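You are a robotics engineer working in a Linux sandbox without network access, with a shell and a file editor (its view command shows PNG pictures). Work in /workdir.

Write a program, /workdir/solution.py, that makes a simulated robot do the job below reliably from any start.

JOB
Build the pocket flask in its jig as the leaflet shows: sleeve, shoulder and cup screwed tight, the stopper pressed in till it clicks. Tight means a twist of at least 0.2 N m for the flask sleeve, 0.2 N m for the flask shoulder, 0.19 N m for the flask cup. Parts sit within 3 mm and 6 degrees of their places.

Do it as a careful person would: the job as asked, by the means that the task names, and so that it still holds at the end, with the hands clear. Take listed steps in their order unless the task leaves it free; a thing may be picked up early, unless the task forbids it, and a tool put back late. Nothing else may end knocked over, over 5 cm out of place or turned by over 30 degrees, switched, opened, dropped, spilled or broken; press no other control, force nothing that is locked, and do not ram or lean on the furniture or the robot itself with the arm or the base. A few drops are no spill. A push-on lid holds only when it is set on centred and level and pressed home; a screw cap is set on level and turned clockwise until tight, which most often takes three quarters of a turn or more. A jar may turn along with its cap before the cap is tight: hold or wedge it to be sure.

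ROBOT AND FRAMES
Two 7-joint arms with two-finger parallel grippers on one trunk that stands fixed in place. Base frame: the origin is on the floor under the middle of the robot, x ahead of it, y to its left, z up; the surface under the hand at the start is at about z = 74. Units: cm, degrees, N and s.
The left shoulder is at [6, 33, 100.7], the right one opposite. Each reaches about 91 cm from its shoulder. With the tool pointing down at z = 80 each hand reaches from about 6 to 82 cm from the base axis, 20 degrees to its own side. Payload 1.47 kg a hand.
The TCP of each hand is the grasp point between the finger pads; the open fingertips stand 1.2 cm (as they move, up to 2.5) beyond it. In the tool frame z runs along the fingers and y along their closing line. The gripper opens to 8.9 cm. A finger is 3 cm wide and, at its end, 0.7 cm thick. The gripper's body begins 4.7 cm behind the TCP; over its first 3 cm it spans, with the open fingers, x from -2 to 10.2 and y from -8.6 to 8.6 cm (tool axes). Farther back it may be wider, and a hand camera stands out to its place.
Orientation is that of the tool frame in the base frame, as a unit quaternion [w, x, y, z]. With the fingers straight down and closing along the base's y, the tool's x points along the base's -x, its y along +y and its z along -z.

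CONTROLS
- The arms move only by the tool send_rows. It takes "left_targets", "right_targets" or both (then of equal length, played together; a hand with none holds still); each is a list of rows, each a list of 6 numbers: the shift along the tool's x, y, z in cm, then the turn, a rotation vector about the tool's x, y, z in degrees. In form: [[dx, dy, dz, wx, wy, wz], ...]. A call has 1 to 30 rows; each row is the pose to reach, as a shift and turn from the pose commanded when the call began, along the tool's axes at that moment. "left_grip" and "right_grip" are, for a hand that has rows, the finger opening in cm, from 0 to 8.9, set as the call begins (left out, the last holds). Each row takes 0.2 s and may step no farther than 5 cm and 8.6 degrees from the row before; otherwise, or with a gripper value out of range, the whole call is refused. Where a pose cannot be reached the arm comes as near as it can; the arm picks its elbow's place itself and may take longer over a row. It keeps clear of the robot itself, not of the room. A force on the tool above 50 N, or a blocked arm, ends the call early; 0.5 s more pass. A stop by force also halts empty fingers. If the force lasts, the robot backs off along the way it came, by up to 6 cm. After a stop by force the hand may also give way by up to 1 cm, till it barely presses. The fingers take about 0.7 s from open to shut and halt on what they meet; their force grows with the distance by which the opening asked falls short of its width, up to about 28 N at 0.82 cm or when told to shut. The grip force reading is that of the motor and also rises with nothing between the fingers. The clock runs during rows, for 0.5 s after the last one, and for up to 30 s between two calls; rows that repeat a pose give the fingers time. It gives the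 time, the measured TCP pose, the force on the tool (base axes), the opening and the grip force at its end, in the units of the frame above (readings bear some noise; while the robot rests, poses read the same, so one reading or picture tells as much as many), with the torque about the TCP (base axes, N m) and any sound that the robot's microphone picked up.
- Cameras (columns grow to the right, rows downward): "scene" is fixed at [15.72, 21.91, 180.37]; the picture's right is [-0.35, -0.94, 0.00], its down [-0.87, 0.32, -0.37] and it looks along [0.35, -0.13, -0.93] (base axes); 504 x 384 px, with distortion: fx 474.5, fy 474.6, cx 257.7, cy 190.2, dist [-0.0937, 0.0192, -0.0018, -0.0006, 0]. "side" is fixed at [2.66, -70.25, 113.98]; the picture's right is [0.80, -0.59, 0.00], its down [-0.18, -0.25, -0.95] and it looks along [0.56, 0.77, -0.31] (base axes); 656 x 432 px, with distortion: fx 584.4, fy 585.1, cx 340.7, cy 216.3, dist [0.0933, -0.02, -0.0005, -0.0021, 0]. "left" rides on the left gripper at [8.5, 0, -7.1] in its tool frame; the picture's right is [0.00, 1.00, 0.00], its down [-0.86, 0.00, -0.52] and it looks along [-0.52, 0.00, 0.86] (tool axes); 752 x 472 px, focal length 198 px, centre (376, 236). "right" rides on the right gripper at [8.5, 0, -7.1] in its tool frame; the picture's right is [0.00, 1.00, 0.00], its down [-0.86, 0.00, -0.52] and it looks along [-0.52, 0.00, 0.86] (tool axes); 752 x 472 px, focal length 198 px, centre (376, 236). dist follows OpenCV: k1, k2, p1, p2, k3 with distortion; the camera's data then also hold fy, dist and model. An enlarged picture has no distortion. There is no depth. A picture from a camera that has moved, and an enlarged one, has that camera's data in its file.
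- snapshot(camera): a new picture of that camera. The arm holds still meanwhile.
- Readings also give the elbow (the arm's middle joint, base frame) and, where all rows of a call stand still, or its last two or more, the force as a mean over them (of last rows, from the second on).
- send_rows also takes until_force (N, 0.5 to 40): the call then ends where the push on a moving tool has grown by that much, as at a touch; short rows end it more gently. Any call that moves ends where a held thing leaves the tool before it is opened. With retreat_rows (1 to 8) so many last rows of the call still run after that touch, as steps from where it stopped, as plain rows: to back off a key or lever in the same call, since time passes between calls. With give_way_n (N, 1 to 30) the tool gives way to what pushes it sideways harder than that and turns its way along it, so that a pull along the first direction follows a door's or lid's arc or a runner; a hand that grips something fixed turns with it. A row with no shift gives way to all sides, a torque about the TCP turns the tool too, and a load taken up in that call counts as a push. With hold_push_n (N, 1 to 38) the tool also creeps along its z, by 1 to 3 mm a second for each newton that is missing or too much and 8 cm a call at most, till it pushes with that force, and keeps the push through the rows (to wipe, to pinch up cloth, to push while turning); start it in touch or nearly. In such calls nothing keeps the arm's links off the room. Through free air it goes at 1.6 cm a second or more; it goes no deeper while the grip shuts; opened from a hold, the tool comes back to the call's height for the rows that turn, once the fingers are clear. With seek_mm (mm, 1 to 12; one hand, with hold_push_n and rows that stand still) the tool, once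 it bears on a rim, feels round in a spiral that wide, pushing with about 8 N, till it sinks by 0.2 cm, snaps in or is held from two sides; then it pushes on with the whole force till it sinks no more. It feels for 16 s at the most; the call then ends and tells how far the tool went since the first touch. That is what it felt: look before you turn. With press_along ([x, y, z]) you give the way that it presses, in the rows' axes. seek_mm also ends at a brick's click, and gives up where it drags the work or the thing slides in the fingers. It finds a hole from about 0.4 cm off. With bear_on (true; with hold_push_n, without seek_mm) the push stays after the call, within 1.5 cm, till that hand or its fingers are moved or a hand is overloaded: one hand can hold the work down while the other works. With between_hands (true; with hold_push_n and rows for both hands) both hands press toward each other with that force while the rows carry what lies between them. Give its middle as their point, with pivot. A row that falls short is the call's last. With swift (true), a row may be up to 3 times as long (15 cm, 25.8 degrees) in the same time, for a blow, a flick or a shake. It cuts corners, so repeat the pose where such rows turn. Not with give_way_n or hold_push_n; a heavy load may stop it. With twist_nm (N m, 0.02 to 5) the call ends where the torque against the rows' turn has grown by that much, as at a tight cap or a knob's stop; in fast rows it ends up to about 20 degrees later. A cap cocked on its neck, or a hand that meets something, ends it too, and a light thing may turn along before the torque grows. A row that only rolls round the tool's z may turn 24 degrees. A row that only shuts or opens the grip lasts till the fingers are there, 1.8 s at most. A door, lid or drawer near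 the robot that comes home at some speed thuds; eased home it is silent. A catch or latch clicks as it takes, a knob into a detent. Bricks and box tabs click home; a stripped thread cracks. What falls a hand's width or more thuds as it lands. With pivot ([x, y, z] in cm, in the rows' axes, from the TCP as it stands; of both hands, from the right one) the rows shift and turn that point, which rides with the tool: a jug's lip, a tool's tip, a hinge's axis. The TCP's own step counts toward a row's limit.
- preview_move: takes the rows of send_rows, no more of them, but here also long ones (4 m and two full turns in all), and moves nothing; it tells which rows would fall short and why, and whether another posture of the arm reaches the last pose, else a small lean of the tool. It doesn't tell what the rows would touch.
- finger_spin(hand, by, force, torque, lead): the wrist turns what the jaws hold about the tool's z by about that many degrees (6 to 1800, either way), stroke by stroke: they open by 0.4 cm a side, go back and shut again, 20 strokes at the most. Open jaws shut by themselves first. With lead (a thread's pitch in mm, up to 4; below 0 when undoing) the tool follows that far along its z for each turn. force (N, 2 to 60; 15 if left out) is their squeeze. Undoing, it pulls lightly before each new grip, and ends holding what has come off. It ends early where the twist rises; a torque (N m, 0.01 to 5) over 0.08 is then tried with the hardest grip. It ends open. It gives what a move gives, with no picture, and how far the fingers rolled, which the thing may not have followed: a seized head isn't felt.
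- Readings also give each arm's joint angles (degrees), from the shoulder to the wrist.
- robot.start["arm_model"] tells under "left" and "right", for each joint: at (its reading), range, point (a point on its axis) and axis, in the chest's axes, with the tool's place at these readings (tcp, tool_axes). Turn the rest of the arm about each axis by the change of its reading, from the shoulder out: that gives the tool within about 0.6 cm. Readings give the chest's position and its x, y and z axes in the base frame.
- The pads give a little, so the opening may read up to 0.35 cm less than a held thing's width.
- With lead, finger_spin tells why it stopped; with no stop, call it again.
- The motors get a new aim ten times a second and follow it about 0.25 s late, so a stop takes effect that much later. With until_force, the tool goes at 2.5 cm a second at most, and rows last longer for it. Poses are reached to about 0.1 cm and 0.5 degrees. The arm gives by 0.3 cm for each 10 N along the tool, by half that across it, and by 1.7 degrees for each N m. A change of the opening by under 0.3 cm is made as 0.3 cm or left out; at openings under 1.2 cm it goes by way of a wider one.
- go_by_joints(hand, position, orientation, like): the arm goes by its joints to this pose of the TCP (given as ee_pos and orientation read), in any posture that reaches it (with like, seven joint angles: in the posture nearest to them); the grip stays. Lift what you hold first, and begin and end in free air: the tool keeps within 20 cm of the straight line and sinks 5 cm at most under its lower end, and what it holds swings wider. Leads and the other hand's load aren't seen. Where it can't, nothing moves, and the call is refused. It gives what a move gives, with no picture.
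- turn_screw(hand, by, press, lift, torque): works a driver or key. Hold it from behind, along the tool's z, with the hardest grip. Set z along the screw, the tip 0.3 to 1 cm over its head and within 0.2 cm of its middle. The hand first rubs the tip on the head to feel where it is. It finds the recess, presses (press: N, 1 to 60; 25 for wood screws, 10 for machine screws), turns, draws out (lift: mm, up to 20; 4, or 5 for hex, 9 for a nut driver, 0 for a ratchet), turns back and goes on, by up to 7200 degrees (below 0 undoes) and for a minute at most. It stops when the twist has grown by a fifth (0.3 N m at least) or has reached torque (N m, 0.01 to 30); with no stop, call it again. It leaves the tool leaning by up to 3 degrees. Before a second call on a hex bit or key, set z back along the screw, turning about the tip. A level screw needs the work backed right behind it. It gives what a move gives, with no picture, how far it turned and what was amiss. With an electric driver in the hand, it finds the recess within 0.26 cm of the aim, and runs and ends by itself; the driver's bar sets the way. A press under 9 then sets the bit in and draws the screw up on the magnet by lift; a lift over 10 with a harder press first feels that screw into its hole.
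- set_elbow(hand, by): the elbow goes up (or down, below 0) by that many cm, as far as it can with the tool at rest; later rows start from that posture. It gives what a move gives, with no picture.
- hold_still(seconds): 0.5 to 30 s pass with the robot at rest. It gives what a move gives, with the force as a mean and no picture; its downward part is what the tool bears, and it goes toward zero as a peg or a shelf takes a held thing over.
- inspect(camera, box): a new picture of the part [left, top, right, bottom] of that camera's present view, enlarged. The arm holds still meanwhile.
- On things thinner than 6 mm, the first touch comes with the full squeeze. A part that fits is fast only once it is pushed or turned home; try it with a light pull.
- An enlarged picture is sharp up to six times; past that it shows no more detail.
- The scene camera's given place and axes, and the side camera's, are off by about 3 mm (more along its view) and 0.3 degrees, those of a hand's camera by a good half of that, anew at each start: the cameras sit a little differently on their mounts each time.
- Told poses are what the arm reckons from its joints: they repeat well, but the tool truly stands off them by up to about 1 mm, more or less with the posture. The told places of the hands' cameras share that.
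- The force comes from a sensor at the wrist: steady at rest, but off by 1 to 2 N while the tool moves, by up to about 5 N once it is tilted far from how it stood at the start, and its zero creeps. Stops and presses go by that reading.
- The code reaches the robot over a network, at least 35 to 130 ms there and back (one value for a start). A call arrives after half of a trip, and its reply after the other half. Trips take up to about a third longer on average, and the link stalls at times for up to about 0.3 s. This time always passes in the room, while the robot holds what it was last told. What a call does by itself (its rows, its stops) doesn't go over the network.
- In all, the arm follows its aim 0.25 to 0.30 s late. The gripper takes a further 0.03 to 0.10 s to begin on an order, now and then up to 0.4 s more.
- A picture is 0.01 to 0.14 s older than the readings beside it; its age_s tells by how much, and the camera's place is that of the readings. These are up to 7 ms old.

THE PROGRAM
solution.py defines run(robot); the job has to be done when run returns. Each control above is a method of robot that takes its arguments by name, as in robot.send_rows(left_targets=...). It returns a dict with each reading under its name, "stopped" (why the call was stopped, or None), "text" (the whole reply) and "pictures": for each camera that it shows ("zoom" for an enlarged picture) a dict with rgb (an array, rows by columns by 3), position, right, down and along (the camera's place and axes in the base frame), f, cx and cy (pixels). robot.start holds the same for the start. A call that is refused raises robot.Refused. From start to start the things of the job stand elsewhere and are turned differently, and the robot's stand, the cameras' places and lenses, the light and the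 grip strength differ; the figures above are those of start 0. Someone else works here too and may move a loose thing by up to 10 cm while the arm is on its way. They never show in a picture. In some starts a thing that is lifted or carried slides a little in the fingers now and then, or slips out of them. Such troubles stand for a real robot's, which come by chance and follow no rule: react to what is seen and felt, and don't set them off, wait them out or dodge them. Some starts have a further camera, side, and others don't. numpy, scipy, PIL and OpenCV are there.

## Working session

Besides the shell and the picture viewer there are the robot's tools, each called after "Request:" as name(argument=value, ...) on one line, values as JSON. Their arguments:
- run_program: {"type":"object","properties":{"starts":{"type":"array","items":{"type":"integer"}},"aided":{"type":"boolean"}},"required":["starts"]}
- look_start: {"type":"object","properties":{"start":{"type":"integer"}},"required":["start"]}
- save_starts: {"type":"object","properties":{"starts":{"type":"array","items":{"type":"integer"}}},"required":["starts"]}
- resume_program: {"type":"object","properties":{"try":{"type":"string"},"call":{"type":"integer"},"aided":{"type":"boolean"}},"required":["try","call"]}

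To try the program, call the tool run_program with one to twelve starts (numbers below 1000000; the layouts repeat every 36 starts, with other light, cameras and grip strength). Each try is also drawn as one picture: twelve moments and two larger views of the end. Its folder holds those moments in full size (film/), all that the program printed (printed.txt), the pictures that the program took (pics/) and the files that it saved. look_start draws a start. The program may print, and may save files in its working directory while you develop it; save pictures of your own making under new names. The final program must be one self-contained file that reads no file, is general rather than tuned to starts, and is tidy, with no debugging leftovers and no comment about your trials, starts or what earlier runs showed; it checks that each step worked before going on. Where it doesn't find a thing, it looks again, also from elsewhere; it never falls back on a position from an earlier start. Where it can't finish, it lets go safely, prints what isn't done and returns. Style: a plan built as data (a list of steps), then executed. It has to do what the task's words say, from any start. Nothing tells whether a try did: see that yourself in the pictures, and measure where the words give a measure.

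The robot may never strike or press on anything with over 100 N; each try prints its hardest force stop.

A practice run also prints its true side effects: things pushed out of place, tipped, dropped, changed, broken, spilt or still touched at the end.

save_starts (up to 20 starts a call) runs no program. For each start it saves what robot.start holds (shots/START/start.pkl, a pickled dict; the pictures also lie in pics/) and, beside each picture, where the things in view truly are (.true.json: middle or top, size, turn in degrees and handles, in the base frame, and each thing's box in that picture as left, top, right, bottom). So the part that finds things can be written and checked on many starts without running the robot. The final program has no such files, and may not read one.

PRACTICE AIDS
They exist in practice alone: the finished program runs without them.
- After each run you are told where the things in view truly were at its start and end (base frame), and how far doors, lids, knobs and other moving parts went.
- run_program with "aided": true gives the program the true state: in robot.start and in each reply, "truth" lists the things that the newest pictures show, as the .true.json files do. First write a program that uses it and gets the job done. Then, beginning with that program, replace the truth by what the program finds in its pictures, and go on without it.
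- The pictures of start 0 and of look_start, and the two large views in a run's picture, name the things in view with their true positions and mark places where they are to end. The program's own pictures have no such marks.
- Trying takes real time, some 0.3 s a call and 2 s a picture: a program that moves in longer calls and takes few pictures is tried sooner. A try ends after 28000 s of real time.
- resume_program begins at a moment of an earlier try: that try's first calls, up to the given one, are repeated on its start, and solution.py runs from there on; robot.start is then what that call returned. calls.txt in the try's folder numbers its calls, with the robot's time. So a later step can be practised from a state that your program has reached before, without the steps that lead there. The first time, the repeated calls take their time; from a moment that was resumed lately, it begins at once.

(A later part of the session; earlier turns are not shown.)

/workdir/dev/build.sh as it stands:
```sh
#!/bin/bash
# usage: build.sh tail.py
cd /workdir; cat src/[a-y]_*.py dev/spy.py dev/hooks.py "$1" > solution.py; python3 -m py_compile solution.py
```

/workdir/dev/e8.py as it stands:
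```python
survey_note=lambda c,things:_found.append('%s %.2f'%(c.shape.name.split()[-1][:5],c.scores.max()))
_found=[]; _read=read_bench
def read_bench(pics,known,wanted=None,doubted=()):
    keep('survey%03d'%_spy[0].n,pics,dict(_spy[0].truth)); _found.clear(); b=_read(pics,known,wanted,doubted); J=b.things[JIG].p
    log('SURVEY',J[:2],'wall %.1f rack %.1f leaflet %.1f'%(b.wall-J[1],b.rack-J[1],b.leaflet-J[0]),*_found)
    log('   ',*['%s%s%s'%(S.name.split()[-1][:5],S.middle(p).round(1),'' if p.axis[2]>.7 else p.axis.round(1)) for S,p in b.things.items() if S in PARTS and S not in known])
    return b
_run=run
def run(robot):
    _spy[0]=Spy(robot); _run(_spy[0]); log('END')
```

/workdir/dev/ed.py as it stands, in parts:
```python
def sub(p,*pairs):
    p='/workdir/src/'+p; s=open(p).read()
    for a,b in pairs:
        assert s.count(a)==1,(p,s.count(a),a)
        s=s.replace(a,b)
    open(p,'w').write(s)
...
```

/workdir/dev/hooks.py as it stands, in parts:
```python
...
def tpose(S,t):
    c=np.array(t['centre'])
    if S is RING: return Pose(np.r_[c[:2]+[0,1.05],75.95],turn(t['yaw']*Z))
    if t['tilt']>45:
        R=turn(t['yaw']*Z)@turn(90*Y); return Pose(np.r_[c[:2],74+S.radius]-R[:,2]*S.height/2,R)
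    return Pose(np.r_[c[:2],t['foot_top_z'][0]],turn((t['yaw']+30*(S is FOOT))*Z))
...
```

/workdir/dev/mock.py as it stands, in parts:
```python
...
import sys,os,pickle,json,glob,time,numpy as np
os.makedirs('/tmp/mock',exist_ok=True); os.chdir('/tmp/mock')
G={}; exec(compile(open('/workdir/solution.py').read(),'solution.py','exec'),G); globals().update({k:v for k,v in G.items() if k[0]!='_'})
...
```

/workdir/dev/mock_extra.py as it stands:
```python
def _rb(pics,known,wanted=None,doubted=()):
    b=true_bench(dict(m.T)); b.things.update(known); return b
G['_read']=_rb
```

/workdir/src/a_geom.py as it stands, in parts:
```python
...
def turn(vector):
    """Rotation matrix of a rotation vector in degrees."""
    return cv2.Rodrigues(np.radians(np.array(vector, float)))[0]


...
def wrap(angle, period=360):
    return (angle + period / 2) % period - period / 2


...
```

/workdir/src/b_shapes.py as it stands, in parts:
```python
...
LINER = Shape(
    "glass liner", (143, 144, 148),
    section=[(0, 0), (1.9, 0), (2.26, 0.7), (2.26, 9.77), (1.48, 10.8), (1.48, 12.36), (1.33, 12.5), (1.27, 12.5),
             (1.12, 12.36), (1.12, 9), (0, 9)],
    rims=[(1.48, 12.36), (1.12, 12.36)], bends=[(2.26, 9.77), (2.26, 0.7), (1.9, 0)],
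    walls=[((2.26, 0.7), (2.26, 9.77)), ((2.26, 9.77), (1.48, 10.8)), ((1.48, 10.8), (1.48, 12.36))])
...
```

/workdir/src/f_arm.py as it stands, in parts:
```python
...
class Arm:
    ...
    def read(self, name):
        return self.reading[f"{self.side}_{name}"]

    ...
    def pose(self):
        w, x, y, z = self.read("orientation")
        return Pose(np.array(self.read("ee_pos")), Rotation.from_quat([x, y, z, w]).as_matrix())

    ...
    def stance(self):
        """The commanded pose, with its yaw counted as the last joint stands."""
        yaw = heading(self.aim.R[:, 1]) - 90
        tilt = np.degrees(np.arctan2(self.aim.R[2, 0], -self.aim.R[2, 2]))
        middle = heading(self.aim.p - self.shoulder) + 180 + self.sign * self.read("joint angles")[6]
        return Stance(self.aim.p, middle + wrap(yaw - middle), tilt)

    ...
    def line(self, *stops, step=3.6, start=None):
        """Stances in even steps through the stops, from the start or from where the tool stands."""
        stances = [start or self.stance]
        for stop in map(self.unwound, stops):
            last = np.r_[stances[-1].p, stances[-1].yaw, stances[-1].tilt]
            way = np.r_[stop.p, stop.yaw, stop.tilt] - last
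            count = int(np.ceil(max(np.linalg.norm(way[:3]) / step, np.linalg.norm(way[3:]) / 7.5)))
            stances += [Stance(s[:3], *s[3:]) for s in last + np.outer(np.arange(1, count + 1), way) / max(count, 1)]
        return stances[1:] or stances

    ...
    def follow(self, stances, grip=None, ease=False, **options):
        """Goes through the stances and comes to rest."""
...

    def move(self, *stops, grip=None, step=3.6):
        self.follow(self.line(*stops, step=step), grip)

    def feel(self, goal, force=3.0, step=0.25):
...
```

```bash
cd /workdir && python3 - <<'EOF'
import re
s=open('dev/hooks.py').read()
s=s.replace("R=turn(t['yaw']*Z)@turn(90*Y); return","R=turn((t['yaw']+90*(S is LINER))*Z)@turn(90*Y); return")
open('dev/hooks.py','w').write(s)
EOF
dev/build.sh dev/e8.py; head -30 runs/019_start105/log.txt | cut -c1-400; echo; head -12 runs/019_start101/log.txt | cut -c1-400; python3 dev/mock.py 29 33; grep -n "TROUBLE\|way " /tmp/mock/log.txt | head -30
```

```text
SURVEY [66.6 -1. ] wall 53.6 rack -49.2 leaflet 15.8 ring 0.80 ring 0.79 peg 0.69 stand 0.57 sleev 0.57 beake 0.53 cushi 0.51 ring 0.43 cup 0.42 shoul 0.42 liner 0.34 stopp 0.32 sprin 0.32 foot 0.31 seal 0.17
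    ring[73.2 27.2 74.6] sleev[61.  30.2 76.9][0.7 0.7 0. ] beake[ 71.  -10.4  75.3] cushi[53.  13.6 75.1] ring[ 72.6 -24.8  76.2] cup[ 47.6 -23.4  76. ] shoul[ 61.8 -15.6  76. ] liner[73.4  5.4 76.3][ 0.6 -0.8  0. ] stopp[ 57.2 -35.4  75.3] sprin[ 60.4 -21.8  74.8] foot[49.   2.2 75.6] seal[76.4  6.2 74.4]
    fit k001_035_sleeves_end_sight_sleeve moved [ 0.114 -0.246 -0.217] tilt 1.2 yaw 44.2 match 0.94
 [35 97s] end 0.0 0.94 0.57
    fit k002_037_glass_liner_sight_loose moved [ 0.092 -0.007 -0.138] tilt 1.2 yaw -57.2 match 0.59
    fit k003_041_jig_calibrate moved [-0.023  0.029  0.059] tilt 0.0 yaw 0.2 match 1.00
    fit k004_043_jig_calibrate moved [0.02  0.066 0.045] tilt 0.0 yaw 0.2 match 0.99
    fit k005_047_jig_calibrate moved [ 0.07   0.036 -0.111] tilt 0.0 yaw 0.0 match 1.00
    fit k006_049_jig_calibrate moved [-0.03  -0.093 -0.122] tilt 0.0 yaw -0.1 match 0.96
 [49 153s] way flask foot left [ 0.608  0.    20.    20.   ] [66.468 -1.082 75.2  ]
    fit k007_053_flask_foot_sight_loose moved [0.007 0.001 0.   ] tilt 0.0 yaw -0.0 match 0.91
 [56 170s] grip 5.76 22.1 [-0.07  0.27  0.24]
    fit k008_060_flask_foot_sight_held moved [-0.02   0.03  -0.037] tilt 0.0 yaw 0.1 match 0.81
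    fit k009_060_foots_hexagon_sight_held moved [ 0.008  0.003 -0.004] tilt 0.0 yaw -13.3 match 1.00
    fit k010_061_jig_sight_mark moved [ 0.009 -0.014  0.   ] tilt 0.0 yaw -0.1 match 0.89
 [63 182s] put [-0.059  0.037  1.903] [-0.3  0.  -0.7]
 [64 183s] firm [-0.063 -0.011  1.873] [-0.5  0.  -0.3]
 [66 202s] seek [-0.028  0.     1.164] [-1.4  0.   0.7] None
    fit k011_069_flask_foot_sight_on_jig moved [ 0.091  0.036 -0.089] tilt 0.6 yaw 0.0 match 0.91
 [69 205s] check [ 0.024 -0.019 -0.089] 0.6 0.91
 [70 205s] TRUTH after flask foot [66.5, -1.0, 76.8] 150.0 tilt 0 [75.2, 78.4]
 [70 205s] way foot spring right [ 0.616  0.    80.    80.   ] [66.468 -1.082 76.8  ]
    fit k012_074_foot_spring_sight_loose moved [ 0.002 -0.042  0.   ] tilt 0.0 yaw -0.0 match 0.81
 [77 232s] grip 2.07 24.2 [-0.39 -0.34  0.56]
    fit k013_081_foot_spring_sight_held moved [-0.027 -0.044  0.003] tilt 0.0 yaw -0.0 match 0.88
    fit k014_082_flask_foot_sight_mark moved [-0.004 -0.     0.   ] tilt 0.0 yaw 0.0 match 0.97
 [84 244s] put [ 0.067 -0.035  3.444] [-0.2  -0.3   0.33]
    fit k015_087_foot_spring_sight_on_jig moved [ 0.005 -0.07   0.148] tilt 1.0 yaw -0.0 match 0.92
 [87 247s] check [ 0.041 -0.22   0.298] 1.0 0.92
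 [88 247s] TRUTH after foot spring [66.6, -1.0, 77.6] 169.0 tilt 0 [76.8, 78.4]

SURVEY [66.6 -1. ] wall 53.6 rack -49.2 leaflet 19.4 ring 0.85 ring 0.79 peg 0.74 seal 0.63 beake 0.62 cushi 0.53 stand 0.50 sleev 0.48 ring 0.42 cup 0.41 foot 0.39 shoul 0.38 liner 0.37 stopp 0.32 sprin 0.29
    ring[66.6 24.4 74.6] seal[59.8  8.8 74.4] beake[76.6 -9.4 75.3] cushi[53.  34.2 75.1] sleev[48.  20.6 76.9][0.5 0.9 0. ] ring[ 72.6 -24.8  76.2] cup[ 46.2 -11.6  76. ] foot[ 60.4 -10.6  75.6] shoul[57.8  1.4 76. ] liner[58.4 14.8 76.3][-1.  -0.1  0. ] stopp[ 54.6 -31.4  75.3] sprin[ 81.  -18.2  74.8]
    fit k001_037_sleeves_end_sight_sleeve moved [-0.035 -0.013 -0.082] tilt 0.2 yaw 61.8 match 0.73
 [37 102s] end 0.0 0.73 0.11
    fit k002_039_glass_liner_sight_loose moved [-0.005 -0.013 -0.068] tilt 2.5 yaw 3.8 match 0.46
 [39 108s] TROUBLE flask foot the glass liner is not where it was seen
SURVEY [66.6 -1. ] wall 53.6 rack -49.4 leaflet 19.4 ring 0.86 seal 0.64 beake 0.61 cushi 0.54 sleev 0.48 ring 0.43 cup 0.41 foot 0.40 shoul 0.40 sprin 0.34 stopp 0.28 liner 0.26
    ring[66.6 24.4 74.6] seal[59.8  8.8 74.4] beake[76.6 -9.4 75.3] cushi[53.  34.2 75.1] sleev[48.  20.6 76.9][0.5 0.9 0. ] ring[ 72.6 -24.6  76.2] cup[ 46.2 -11.6  76. ] foot[ 60.4 -10.6  75.6] shoul[57.8  1.4 76. ] sprin[ 81.2 -18.4  74.8] stopp[ 54.6 -31.4  75.3] liner[61.  15.2 76.3][1.  0.2 0. ]
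    fit k003_074_sleeves_end_sight_sleeve moved [-0.035  0.034 -0.084] tilt 0.3 yaw 61.7 match 0.71
 [74 202s] end 0.0 0.71 0.14
    fit k004_077_glass_liner_sight_loose moved [-0.003  0.031 -0.144] tilt 0.5 yaw -172.4 match 0.47
 [77 210s] TROUBLE flask foot the glass liner is not where it was seen
flask foot: done
foot spring: done
liner cushion: done
glass liner: done
spacer ring: done
flask sleeve: done
neck seal: done
flask shoulder: done
carrying ring: done
flask stopper: done
inner beaker: done
flask cup: done
The flask is built.
29 calls 236 rows 2097 swings 7 20s      END
flask foot: done
foot spring: done
liner cushion: done
glass liner: done
spacer ring: done
flask sleeve: done
neck seal: done
flask shoulder: done
carrying ring: done
flask stopper: done
inner beaker: done
flask cup: done
The flask is built.
33 calls 242 rows 2228 swings 8 20s     gap 3.7(liner:ask/travel) END
4: [53 0s] way flask foot left [ 0.6  0.  20.  20. ] [66.45 -1.   75.2 ]
9: [71 0s] way foot spring right [ 0.614  0.    80.    80.   ] [66.45 -1.   76.8 ]
14: [88 0s] way liner cushion left [ 0.574  0.    30.    30.   ] [66.45 -1.   78.  ]
19: [107 0s] way glass liner left [  6.009 105.    124.    261.327] [ 49.508 -17.179  76.26 ]
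21: [121 0s] way glass liner right [  2.436  55.    261.327 310.   ] [50.45  5.   74.  ]
23: [139 0s] way glass liner right [  0.913   0.    100.    100.   ] [66.45 -1.   78.85]
28: [155 0s] way spacer ring left [  2.008   8.    120.    120.   ] [66.45 -1.   88.7 ]
33: [172 0s] way flask sleeve left [  2.546  75.    224.    260.   ] [60.45 19.   74.  ]
35: [186 0s] way flask sleeve left [  3.022  15.    130.    130.   ] [66.45 -1.   77.4 ]
41: [212 0s] way neck seal left [  3.201  15.    170.    170.   ] [66.45 -1.   90.75]
46: [230 0s] way flask shoulder right [  1.924   8.    250.    250.   ] [66.45 -1.   90.1 ]
52: [253 0s] way carrying ring right [  1.995   8.    240.    240.   ] [66.45 -1.   91.9 ]
57: [269 0s] way flask stopper right [  1.885   8.    250.    240.   ] [66.45 -1.   92.9 ]
63: [287 0s] way inner beaker right [  2.03   8.   230.   230.  ] [66.45 -1.   93.45]
68: [303 0s] way flask cup right [  1.952   8.    300.    220.   ] [66.45 -1.   92.5 ]
```

```bash
cd /workdir && sed -i "s#os.makedirs('/tmp/mock',exist_ok=True); os.chdir('/tmp/mock')#_d='/tmp/mock'+os.environ.get('MK',''); os.makedirs(_d,exist_ok=True); os.chdir(_d)#" dev/mock.py && (OMP_NUM_THREADS=1 MK=a python3 dev/mock.py $(seq 0 17) > /tmp/ma.txt 2>&1 & OMP_NUM_THREADS=1 MK=b python3 dev/mock.py $(seq 18 35) > /tmp/mb.txt 2>&1; wait); cat /tmp/ma.txt /tmp/mb.txt | grep -v ": done\|is built"
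```

```text
0 calls 197 rows 1752 swings 7 13s      END
1 calls 227 rows 2126 swings 3 24s      END
2 calls 204 rows 1927 swings 3 17s      END
3 calls 202 rows 1890 swings 8 13s      END
4 calls 197 rows 1822 swings 6 13s      END
5 calls 219 rows 1963 swings 10 16s      END
6 calls 218 rows 1969 swings 4 17s   margin 4.1(foot:ask/travel)   END
7 calls 207 rows 1888 swings 5 14s      END
8 calls 221 rows 1985 swings 5 17s      END
9 calls 193 rows 1629 swings 8 15s      END
10 calls 202 rows 1785 swings 4 14s   margin 2.4(foot:ask/travel)   END
11 calls 429 rows 2654 swings 118 81s   margin -224.4(foot:ask/travel) miss 5.8(foot:ask/travel)  END
12 calls 207 rows 1900 swings 7 15s      END
13 calls 196 rows 1770 swings 2 12s      END
14 calls 225 rows 2000 swings 3 19s      END
15 calls 207 rows 1880 swings 3 22s      END
16 calls 218 rows 1978 swings 4 23s      END
17 calls 201 rows 1855 swings 8 13s      END
18 calls 216 rows 1909 swings 5 20s      END
19 calls 207 rows 1810 swings 3 16s      END
20 calls 227 rows 1821 swings 18 18s   margin -19.8(foot:ask/travel)   END
21 calls 206 rows 1943 swings 10 16s      END
22 calls 217 rows 1936 swings 8 16s      END
23 calls 235 rows 2065 swings 2 35s      END
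24 calls 201 rows 1806 swings 7 18s      END
25 calls 215 rows 1947 swings 6 20s      END
26 calls 197 rows 1762 swings 5 13s      END
27 calls 215 rows 1985 swings 5 20s      END
28 calls 197 rows 1835 swings 4 14s      END
29 calls 236 rows 2097 swings 7 18s      END
flask sleeve: there is no way to stand it up
flask sleeve: there is no way to stand it up
flask sleeve: there is no way to stand it up
flask sleeve: there is no way to stand it up
flask sleeve: there is no way to stand it up
flask sleeve: there is no way to stand it up
flask sleeve: there is no way to stand it up
flask sleeve: there is no way to stand it up
Not done: flask sleeve, neck seal, flask shoulder, carrying ring, flask stopper, inner beaker, flask cup
30 calls 242 rows 2559 swings 18 34s     gap 2.0(sleeve:ask/travel) END
31 calls 194 rows 1699 swings 5 15s      END
32 calls 202 rows 1811 swings 8 15s      END
33 calls 242 rows 2228 swings 8 19s     gap 3.7(liner:ask/travel) END
34 calls 195 rows 1790 swings 3 15s     gap 3.6(sleeve:ask/travel) END
35 calls 213 rows 1986 swings 8 16s      END
```

```bash
cd /workdir && cat > dev/m11.py <<'EOF'
import sys,os,pickle,json,glob,time,numpy as np
args=sys.argv[1:]; sys.argv=sys.argv[:1]
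exec(open('/workdir/dev/mock.py').read())
class M2(Mock):
    def out(s,**k):
        r=super().out(**k)
        if s.n<int(args[1]): print(s.n,sys._getframe(1).f_code.co_name,*[f'{h[0]} {s.pose[h].p.round(0)} {s.j[h].round(0)}' for h in s.pose])
        else: sys.exit()
        return r
m=M2(int(args[0])); print(m.arm['left'].chain.range.tolist(),m.arm['right'].chain.range.tolist(),m.j); G['run'](m)
EOF
python3 dev/m11.py 11 40
```

```text
[[-175.0, 175.0], [-116.0, 118.0], [-175.0, 175.0], [-3.0, 181.0], [-175.0, 175.0], [-95.0, 178.0], [-175.0, 175.0]] [[-175.0, 175.0], [-116.0, 118.0], [-175.0, 175.0], [-3.0, 181.0], [-175.0, 175.0], [-95.0, 178.0], [-175.0, 175.0]] {'left': array([  43.9,  -17.1,   -7. ,  118.7,   -2. ,   78.1, -142.4]), 'right': array([  74.9,  -34.6,  -64.4,  123.5,  -31.9,   75.5, -156.1])}
1 go_by_joints l [ 38.  10. 106.] [  44.  -17.   -7.  119.   -2.   78. -142.] r [ 47. -35.  99.] [  60.  -23.  -55.  125.  -20.   70. -166.]
2 send_rows l [ 38.  10. 106.] [  44.  -17.   -7.  119.   -2.   78. -142.] r [ 47. -35. 101.] [ 27. -14. -27. 122.  -7.  71.  33.]
3 go_by_joints l [ 38.  10. 106.] [  44.  -17.   -7.  119.   -2.   78. -142.] r [ 47. -35. 101.] [-44. -16.  36. 122.  10.  71.  19.]
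4 send_rows l [ 38.  10. 106.] [  44.  -17.   -7.  119.   -2.   78. -142.] r [ 47. -35. 103.] [-70. -27.  56. 119.  22.  77. 158.]
5 go_by_joints l [ 38.  10. 106.] [  44.  -17.   -7.  119.   -2.   78. -142.] r [ 47. -35. 103.] [-78. -33.  60. 119.  28.  80. 153.]
6 send_rows l [ 38.  10. 106.] [  44.  -17.   -7.  119.   -2.   78. -142.] r [ 47. -35. 103.] [-82. -38.  61. 119.  33.  83. 172.]
7 go_by_joints l [ 38.  10. 106.] [  44.  -17.   -7.  119.   -2.   78. -142.] r [ 47. -35. 103.] [-122.  -91.   47.  113.   71.  130.  142.]
8 send_rows l [ 38.  10. 106.] [  44.  -17.   -7.  119.   -2.   78. -142.] r [ 46. -34. 103.] [-124.  -95.   43.  113.   73.  135.  186.]
9 go_by_joints l [ 38.  10. 106.] [  44.  -17.   -7.  119.   -2.   78. -142.] r [ 46. -34. 103.] [-153. -111.   16.  112.   92.  165.  180.]
10 send_rows l [ 38.  10. 106.] [  44.  -17.   -7.  119.   -2.   78. -142.] r [ 46. -33. 103.] [-152. -112.   16.  112.   91.  165.  203.]
11 go_by_joints l [ 38.  10. 106.] [  23.  -17.   11.  119.    3.   78. -147.] r [ 46. -33. 103.] [-152. -112.   16.  112.   91.  165.  203.]
12 send_rows l [ 41.  23. 106.] [-13. -25.  24. 123.  10.  80.  17.] r [ 46. -33. 103.] [-152. -112.   16.  112.   91.  165.  203.]
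13 send_rows l [ 42.  28. 106.] [-37. -27.  51. 121. -10.  83. 102.] r [ 46. -33. 103.] [-152. -112.   16.  112.   91.  165.  203.]
14 send_rows l [ 42.  28. 101.] [-37. -26.  54. 128. -10.  76. 106.] r [ 46. -33. 103.] [-152. -112.   16.  112.   91.  165.  203.]
15 go_by_joints l [ 42.  28. 101.] [-18. -18.  39. 127. -18.  78. 114.] r [ 46. -33. 103.] [-152. -112.   16.  112.   91.  165.  203.]
16 send_rows l [ 54.  28. 101.] [-20.  10.  44. 103. -35.  85. 122.] r [ 46. -33. 103.] [-152. -112.   16.  112.   91.  165.  203.]
17 send_rows l [ 66.  28. 101.] [ -7.  37.  38.  68. -49.  97. 118.] r [ 46. -33. 103.] [-152. -112.   16.  112.   91.  165.  203.]
18 send_rows l [ 64.   5. 101.] [ 21.  51.  39.  45. -57. 105. 114.] r [ 46. -33. 103.] [-152. -112.   16.  112.   91.  165.  203.]
19 send_rows l [ 54.   4. 101.] [ 11.  33.  47.  77. -48.  99. 128.] r [ 46. -33. 103.] [-152. -112.   16.  112.   91.  165.  203.]
20 send_rows l [ 42.   4. 101.] [  3.  15.  55. 100. -35.  94. 135.] r [ 46. -33. 103.] [-152. -112.   16.  112.   91.  165.  203.]
21 go_by_joints l [ 42.   4. 101.] [ 11.  12.  45. 100. -33.  92. 133.] r [ 46. -33. 103.] [-152. -112.   16.  112.   91.  165.  203.]
22 send_rows l [ 46.  33. 103.] [  1. -15.  -1. 122.  -0.  73. -90.] r [ 46. -33. 103.] [-152. -112.   16.  112.   91.  165.  203.]
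23 go_by_joints l [ 46.  33. 103.] [  1. -15.  -1. 122.  -0.  73. -90.] r [ 46. -33. 103.] [-145. -109.   23.  112.   86.  158.  203.]
24 send_rows l [ 46.  33. 103.] [  1. -15.  -1. 122.  -0.  73. -90.] r [ 46. -33. 103.] [-134. -104.   33.  113.   80.  148.   -5.]
25 go_by_joints l [ 46.  33. 103.] [  1. -15.  -1. 122.  -0.  73. -90.] r [ 46. -33. 103.] [-142. -108.   26.  112.   84.  155.   -7.]
26 send_rows l [ 46.  33. 103.] [  1. -15.  -1. 122.  -0.  73. -90.] r [ 46. -33. 103.] [-141. -107.   27.  112.   83.  154.  -29.]
27 go_by_joints l [ 46.  33. 103.] [  1. -15.  -1. 122.  -0.  73. -90.] r [ 46. -33. 103.] [-148. -110.   20.  112.   88.  161.  -30.]
28 send_rows l [ 46.  33. 103.] [  1. -15.  -1. 122.  -0.  73. -90.] r [ 46. -33. 103.] [-145. -109.   23.  112.   86.  158. -164.]
29 go_by_joints l [ 46.  33. 103.] [  1. -15.  -1. 122.  -0.  73. -90.] r [ 46. -33. 103.] [-178. -115.   -4.  120.  145.  186. -128.]
30 send_rows l [ 46.  33. 103.] [  1. -15.  -1. 122.  -0.  73. -90.] r [ 46. -33. 103.] [-179. -115.   -3.  121.  156.  186. -141.]
31 send_rows l [ 46.  33. 103.] [  1. -15.  -1. 122.  -0.  73. -90.] r [ 46. -33. 103.] [-179. -116.   -2.  122.  167.  187. -154.]
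32 send_rows l [ 46.  33. 103.] [  1. -15.  -1. 122.  -0.  73. -90.] r [ 46. -33. 103.] [-180. -116.   -0.  122.  178.  187. -166.]
33 send_rows l [ 46.  33. 103.] [  1. -15.  -1. 122.  -0.  73. -90.] r [ 46. -33. 103.] [-181. -116.    1.  122.  190.  187. -179.]
34 send_rows l [ 46.  33. 103.] [  1. -15.  -1. 122.  -0.  73. -90.] r [ 46. -33. 103.] [-181. -115.    3.  122.  201.  186. -192.]
35 send_rows l [ 46.  33. 103.] [  1. -15.  -1. 122.  -0.  73. -90.] r [ 46. -33. 103.] [-182. -115.    3.  120.  212.  186. -205.]
36 send_rows l [ 46.  33. 103.] [  1. -15.  -1. 122.  -0.  73. -90.] r [ 46. -33. 103.] [-183. -115.    4.  119.  222.  185. -218.]
37 go_by_joints l [ 46.  33. 103.] [  1. -15.  -1. 122.  -0.  73. -90.] r [ 46. -33. 103.] [-185. -115.    4.  117.  233.  184. -209.]
38 send_rows l [ 46.  33. 103.] [  1. -15.  -1. 122.  -0.  73. -90.] r [ 46. -33. 103.] [-188. -114.    2.  115.  243.  182. -223.]
39 go_by_joints l [ 46.  33. 103.] [  1. -15.  -1. 122.  -0.  73. -90.] r [ 46. -33. 103.] [-185. -115.    3.  117.  233.  184. -231.]
```

```bash
cd /workdir && cat dev/ed.py && python3 - <<'EOF'
exec(open('/workdir/dev/ed.py').read())
sub('f_arm.py',("        for stop in map(self.unwound, stops):\n","        for stop in stops:\n"),
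("""    def move(self, *stops, grip=None, step=3.6):
        self.follow(self.line(*stops, step=step), grip)
""","""    def move(self, *stops, step=3.6):
        \"\"\"Goes straight through stances nearby, turning the short way round.\"\"\"
        yaw = self.stance.yaw
        self.follow(self.line(*(replace(stop, yaw=yaw + wrap(stop.yaw - yaw)) for stop in stops), step=step))
"""))
EOF
grep -n "\.move(" src/*.py | grep grip; dev/build.sh dev/e8.py; python3 dev/m11.py 11 14;  python3 dev/m11.py 10 30 | tail -28
```

```text
def sub(p,*pairs):
    p='/workdir/src/'+p; s=open(p).read()
    for a,b in pairs:
        assert s.count(a)==1,(p,s.count(a),a)
        s=s.replace(a,b)
    open(p,'w').write(s)
def between(p,a,b,new):
    p='/workdir/src/'+p; s=open(p).read(); i=s.index(a); j=s.index(b,i) if b else len(s)
    open(p,'w').write(s[:i]+new+s[j:])
[[-175.0, 175.0], [-116.0, 118.0], [-175.0, 175.0], [-3.0, 181.0], [-175.0, 175.0], [-95.0, 178.0], [-175.0, 175.0]] [[-175.0, 175.0], [-116.0, 118.0], [-175.0, 175.0], [-3.0, 181.0], [-175.0, 175.0], [-95.0, 178.0], [-175.0, 175.0]] {'left': array([  43.9,  -17.1,   -7. ,  118.7,   -2. ,   78.1, -142.4]), 'right': array([  74.9,  -34.6,  -64.4,  123.5,  -31.9,   75.5, -156.1])}
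1 go_by_joints l [ 38.  10. 106.] [  44.  -17.   -7.  119.   -2.   78. -142.] r [ 47. -35.  99.] [  60.  -23.  -55.  125.  -20.   70. -166.]
2 send_rows l [ 38.  10. 106.] [  44.  -17.   -7.  119.   -2.   78. -142.] r [ 46. -33. 103.] [ 42. -20. -37. 122. -12.  74. -79.]
3 go_by_joints l [ 38.  10. 106.] [  23.  -17.   11.  119.    3.   78. -147.] r [ 46. -33. 103.] [ 42. -20. -37. 122. -12.  74. -79.]
4 send_rows l [ 41.  23. 106.] [-13. -25.  24. 123.  10.  80.  17.] r [ 46. -33. 103.] [ 42. -20. -37. 122. -12.  74. -79.]
5 send_rows l [ 42.  28. 106.] [-37. -27.  51. 121. -10.  83. 102.] r [ 46. -33. 103.] [ 42. -20. -37. 122. -12.  74. -79.]
6 send_rows l [ 42.  28. 101.] [-37. -26.  54. 128. -10.  76. 106.] r [ 46. -33. 103.] [ 42. -20. -37. 122. -12.  74. -79.]
7 go_by_joints l [ 42.  28. 101.] [-18. -18.  39. 127. -18.  78. 114.] r [ 46. -33. 103.] [ 42. -20. -37. 122. -12.  74. -79.]
8 send_rows l [ 54.  28. 101.] [-20.  10.  44. 103. -35.  85. 122.] r [ 46. -33. 103.] [ 42. -20. -37. 122. -12.  74. -79.]
9 send_rows l [ 66.  28. 101.] [ -7.  37.  38.  68. -49.  97. 118.] r [ 46. -33. 103.] [ 42. -20. -37. 122. -12.  74. -79.]
10 send_rows l [ 64.   5. 101.] [ 21.  51.  39.  45. -57. 105. 114.] r [ 46. -33. 103.] [ 42. -20. -37. 122. -12.  74. -79.]
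11 send_rows l [ 54.   4. 101.] [ 11.  33.  47.  77. -48.  99. 128.] r [ 46. -33. 103.] [ 42. -20. -37. 122. -12.  74. -79.]
12 send_rows l [ 42.   4. 101.] [  3.  15.  55. 100. -35.  94. 135.] r [ 46. -33. 103.] [ 42. -20. -37. 122. -12.  74. -79.]
13 go_by_joints l [ 42.   4. 101.] [ 11.  12.  45. 100. -33.  92. 133.] r [ 46. -33. 103.] [ 42. -20. -37. 122. -12.  74. -79.]
2 go_by_joints l [ 44.  30. 105.] [  14.  -19.   -7.  122.   -2.   76. -173.] r [ 46. -33. 103.] [ 22. -16. -19. 122.  -5.  73. -85.]
3 send_rows l [ 43.  28. 105.] [-15. -23.  19. 125.   7.  77.  17.] r [ 46. -33. 103.] [ 22. -16. -19. 122.  -5.  73. -85.]
4 send_rows l [ 42.  28. 105.] [-34. -25.  50. 122. -11.  82. 104.] r [ 46. -33. 103.] [ 22. -16. -19. 122.  -5.  73. -85.]
5 send_rows l [ 42.  28. 101.] [-34. -24.  52. 128. -12.  76. 108.] r [ 46. -33. 103.] [ 22. -16. -19. 122.  -5.  73. -85.]
6 go_by_joints l [ 42.  28. 101.] [-15. -17.  36. 127. -19.  78. 115.] r [ 46. -33. 103.] [ 22. -16. -19. 122.  -5.  73. -85.]
7 send_rows l [ 54.  28. 101.] [-17.  10.  40. 103. -35.  84. 121.] r [ 46. -33. 103.] [ 22. -16. -19. 122.  -5.  73. -85.]
8 send_rows l [ 66.  28. 101.] [ -5.  36.  35.  68. -48.  96. 118.] r [ 46. -33. 103.] [ 22. -16. -19. 122.  -5.  73. -85.]
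9 send_rows l [ 64.   5. 101.] [ 22.  50.  37.  45. -56. 104. 113.] r [ 46. -33. 103.] [ 22. -16. -19. 122.  -5.  73. -85.]
10 send_rows l [ 54.   4. 101.] [ 13.  32.  44.  77. -47.  98. 127.] r [ 46. -33. 103.] [ 22. -16. -19. 122.  -5.  73. -85.]
11 send_rows l [ 42.   4. 101.] [  6.  14.  52. 100. -34.  93. 134.] r [ 46. -33. 103.] [ 22. -16. -19. 122.  -5.  73. -85.]
12 send_rows l [ 46.  33. 103.] [ -5. -15.   4. 122.   1.  73. -91.] r [ 46. -33. 103.] [ 22. -16. -19. 122.  -5.  73. -85.]
13 send_rows l [ 46.  33. 103.] [ -5. -15.   4. 122.   1.  73. -91.] r [ 42. -26. 103.] [ -1. -18.  20. 125. -12.  79. 111.]
14 send_rows l [ 46.  33. 103.] [ -5. -15.   4. 122.   1.  73. -91.] r [ 42. -26. 103.] [ -1. -14.  26. 122. -22.  84. 119.]
15 send_rows l [ 46.  33. 103.] [ -5. -15.   4. 122.   1.  73. -91.] r [ 42. -26. 101.] [ -1. -13.  26. 125. -22.  81. 121.]
16 send_rows l [ 46.  33. 103.] [ -5. -15.   4. 122.   1.  73. -91.] r [ 54. -26. 101.] [ -3.  10.  27. 101. -33.  85. 122.]
17 send_rows l [ 46.  33. 103.] [ -5. -15.   4. 122.   1.  73. -91.] r [ 66. -26. 101.] [  4.  36.  23.  66. -41.  95. 116.]
18 send_rows l [ 46.  33. 103.] [ -5. -15.   4. 122.   1.  73. -91.] r [ 62.  -3. 101.] [ 28.  48.  27.  46. -48. 103. 114.]
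19 send_rows l [ 46.  33. 103.] [ -5. -15.   4. 122.   1.  73. -91.] r [ 54.  -0. 101.] [ 27.  36.  32.  67. -43. 100. 125.]
20 send_rows l [ 46.  33. 103.] [ -5. -15.   4. 122.   1.  73. -91.] r [ 42.  -0. 101.] [ 24.  19.  38.  91. -34.  96. 135.]
21 send_rows l [ 46.  33. 103.] [ -5. -15.   4. 122.   1.  73. -91.] r [ 46. -27. 103.] [  4. -14.   4. 122.   1.  73. -82.]
22 send_rows l [ 47.  42. 103.] [-13. -12.  -0. 119.  -0.  73. -73.] r [ 46. -27. 103.] [  4. -14.   4. 122.   1.  73. -82.]
23 send_rows l [47. 42. 84.] [-13.   2.  -0. 138.   0.  40. -73.] r [ 46. -27. 103.] [  4. -14.   4. 122.   1.  73. -82.]
24 send_rows l [68. 17. 94.] [   4.   37.   15.   72.   -9.   72. -116.] r [ 46. -27. 103.] [  4. -14.   4. 122.   1.  73. -82.]
25 send_rows l [ 46.  47. 103.] [ -19.  -11.   -1.  118.   -0.   73. -109.] r [ 46. -27. 103.] [  4. -14.   4. 122.   1.  73. -82.]
26 send_rows l [ 46.  47. 103.] [ -19.  -11.   -1.  118.   -0.   73. -109.] r [ 53.  11. 103.] [37. 41. 13. 48. -8. 91. 93.]
27 send_rows l [ 46.  47. 103.] [ -19.  -11.   -1.  118.   -0.   73. -109.] r [56. 14. 85.] [ 37.  53.  12.  57. -10.  70.  94.]
28 send_rows l [ 46.  47. 103.] [ -19.  -11.   -1.  118.   -0.   73. -109.] r [56. 14. 91.] [ 27.  57.  38.  48. -31.  83. -79.]
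29 send_rows l [ 46.  47. 103.] [ -19.  -11.   -1.  118.   -0.   73. -109.] r [56. 14. 85.] [ 24.  58.  38.  56. -33.  75. -77.]
```

```bash
cd /workdir && python3 dev/mock.py 30 | tail -1; grep -n "TROUBLE\|way \|SURVEY\|^    [a-z]" /tmp/mock/log.txt | cut -c1-330 | head -24
```

```text
30 calls 242 rows 2556 swings 18 32s     gap 2.0(sleeve:ask/travel) END
1:SURVEY [56.45 14.  ] wall 54.0 rack -49.0 leaflet 21.0
2:    foot[50.4 24.1 75.6] sprin[41.2  0.1 74.8] cushi[38.  40.7 75.1] liner[64.4  4.3 80.2] ring[64.4 42.2 74.6] sleev[54.1 33.  76.9][-1.  -0.2  0. ] seal[45.3 38.4 74.4] shoul[53.8  5.1 76. ] ring[62.5 -9.5 76.2] stopp[68.4 11.5 75.3] beake[44.7  7.2 75.3] cup[ 46.8 -17.5  76. ]
4: [55 0s] way flask foot left [ 0.639  0.    70.    70.   ] [56.45 14.   75.2 ]
9: [72 0s] way foot spring right [  0.557   0.    260.    260.   ] [56.45 14.   76.8 ]
14: [90 0s] way liner cushion left [  1.169   0.    280.    280.   ] [56.45 14.   78.  ]
19: [108 0s] way glass liner right [  1.884   0.    130.    130.   ] [56.45 14.   78.85]
24: [126 0s] way spacer ring left [ 0.649  0.    60.    60.   ] [56.45 14.   88.7 ]
29: [143 0s] TROUBLE flask sleeve there is no way to stand it up
30:SURVEY [56.45 14.  ] wall 54.0 rack -49.0 leaflet 21.0
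31:    sleev[54.1 33.  76.9][-1.  -0.2  0. ] seal[45.3 38.4 74.4] shoul[53.8  5.1 76. ] ring[62.5 -9.5 76.2] stopp[68.4 11.5 75.3] beake[44.7  7.2 75.3] cup[ 46.8 -17.5  76. ]
33: [177 0s] TROUBLE flask sleeve there is no way to stand it up
34:SURVEY [56.45 14.  ] wall 54.0 rack -49.0 leaflet 21.0
35:    sleev[54.1 33.  76.9][-1.  -0.2  0. ] seal[45.3 38.4 74.4] shoul[53.8  5.1 76. ] ring[62.5 -9.5 76.2] stopp[68.4 11.5 75.3] beake[44.7  7.2 75.3] cup[ 46.8 -17.5  76. ]
37: [210 0s] TROUBLE flask sleeve there is no way to stand it up
38:SURVEY [56.45 14.  ] wall 54.0 rack -49.0 leaflet 21.0
39:    sleev[54.1 33.  76.9][-1.  -0.2  0. ] seal[45.3 38.4 74.4] shoul[53.8  5.1 76. ] ring[62.5 -9.5 76.2] stopp[68.4 11.5 75.3] beake[44.7  7.2 75.3] cup[ 46.8 -17.5  76. ]
41: [242 0s] TROUBLE flask sleeve there is no way to stand it up
42:SURVEY [56.45 14.  ] wall 54.0 rack -49.0 leaflet 21.0
43:    sleev[54.1 33.  76.9][-1.  -0.2  0. ] seal[45.3 38.4 74.4] shoul[53.8  5.1 76. ] ring[62.5 -9.5 76.2] stopp[68.4 11.5 75.3] beake[44.7  7.2 75.3] cup[ 46.8 -17.5  76. ]
45: [274 0s] TROUBLE flask sleeve there is no way to stand it up
46:SURVEY [56.45 14.  ] wall 54.0 rack -49.0 leaflet 21.0
47:    sleev[54.1 33.  76.9][-1.  -0.2  0. ] seal[45.3 38.4 74.4] shoul[53.8  5.1 76. ] ring[62.5 -9.5 76.2] stopp[68.4 11.5 75.3] beake[44.7  7.2 75.3] cup[ 46.8 -17.5  76. ]
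49: [308 0s] TROUBLE flask sleeve there is no way to stand it up
50:SURVEY [56.45 14.  ] wall 54.0 rack -49.0 leaflet 21.0
```

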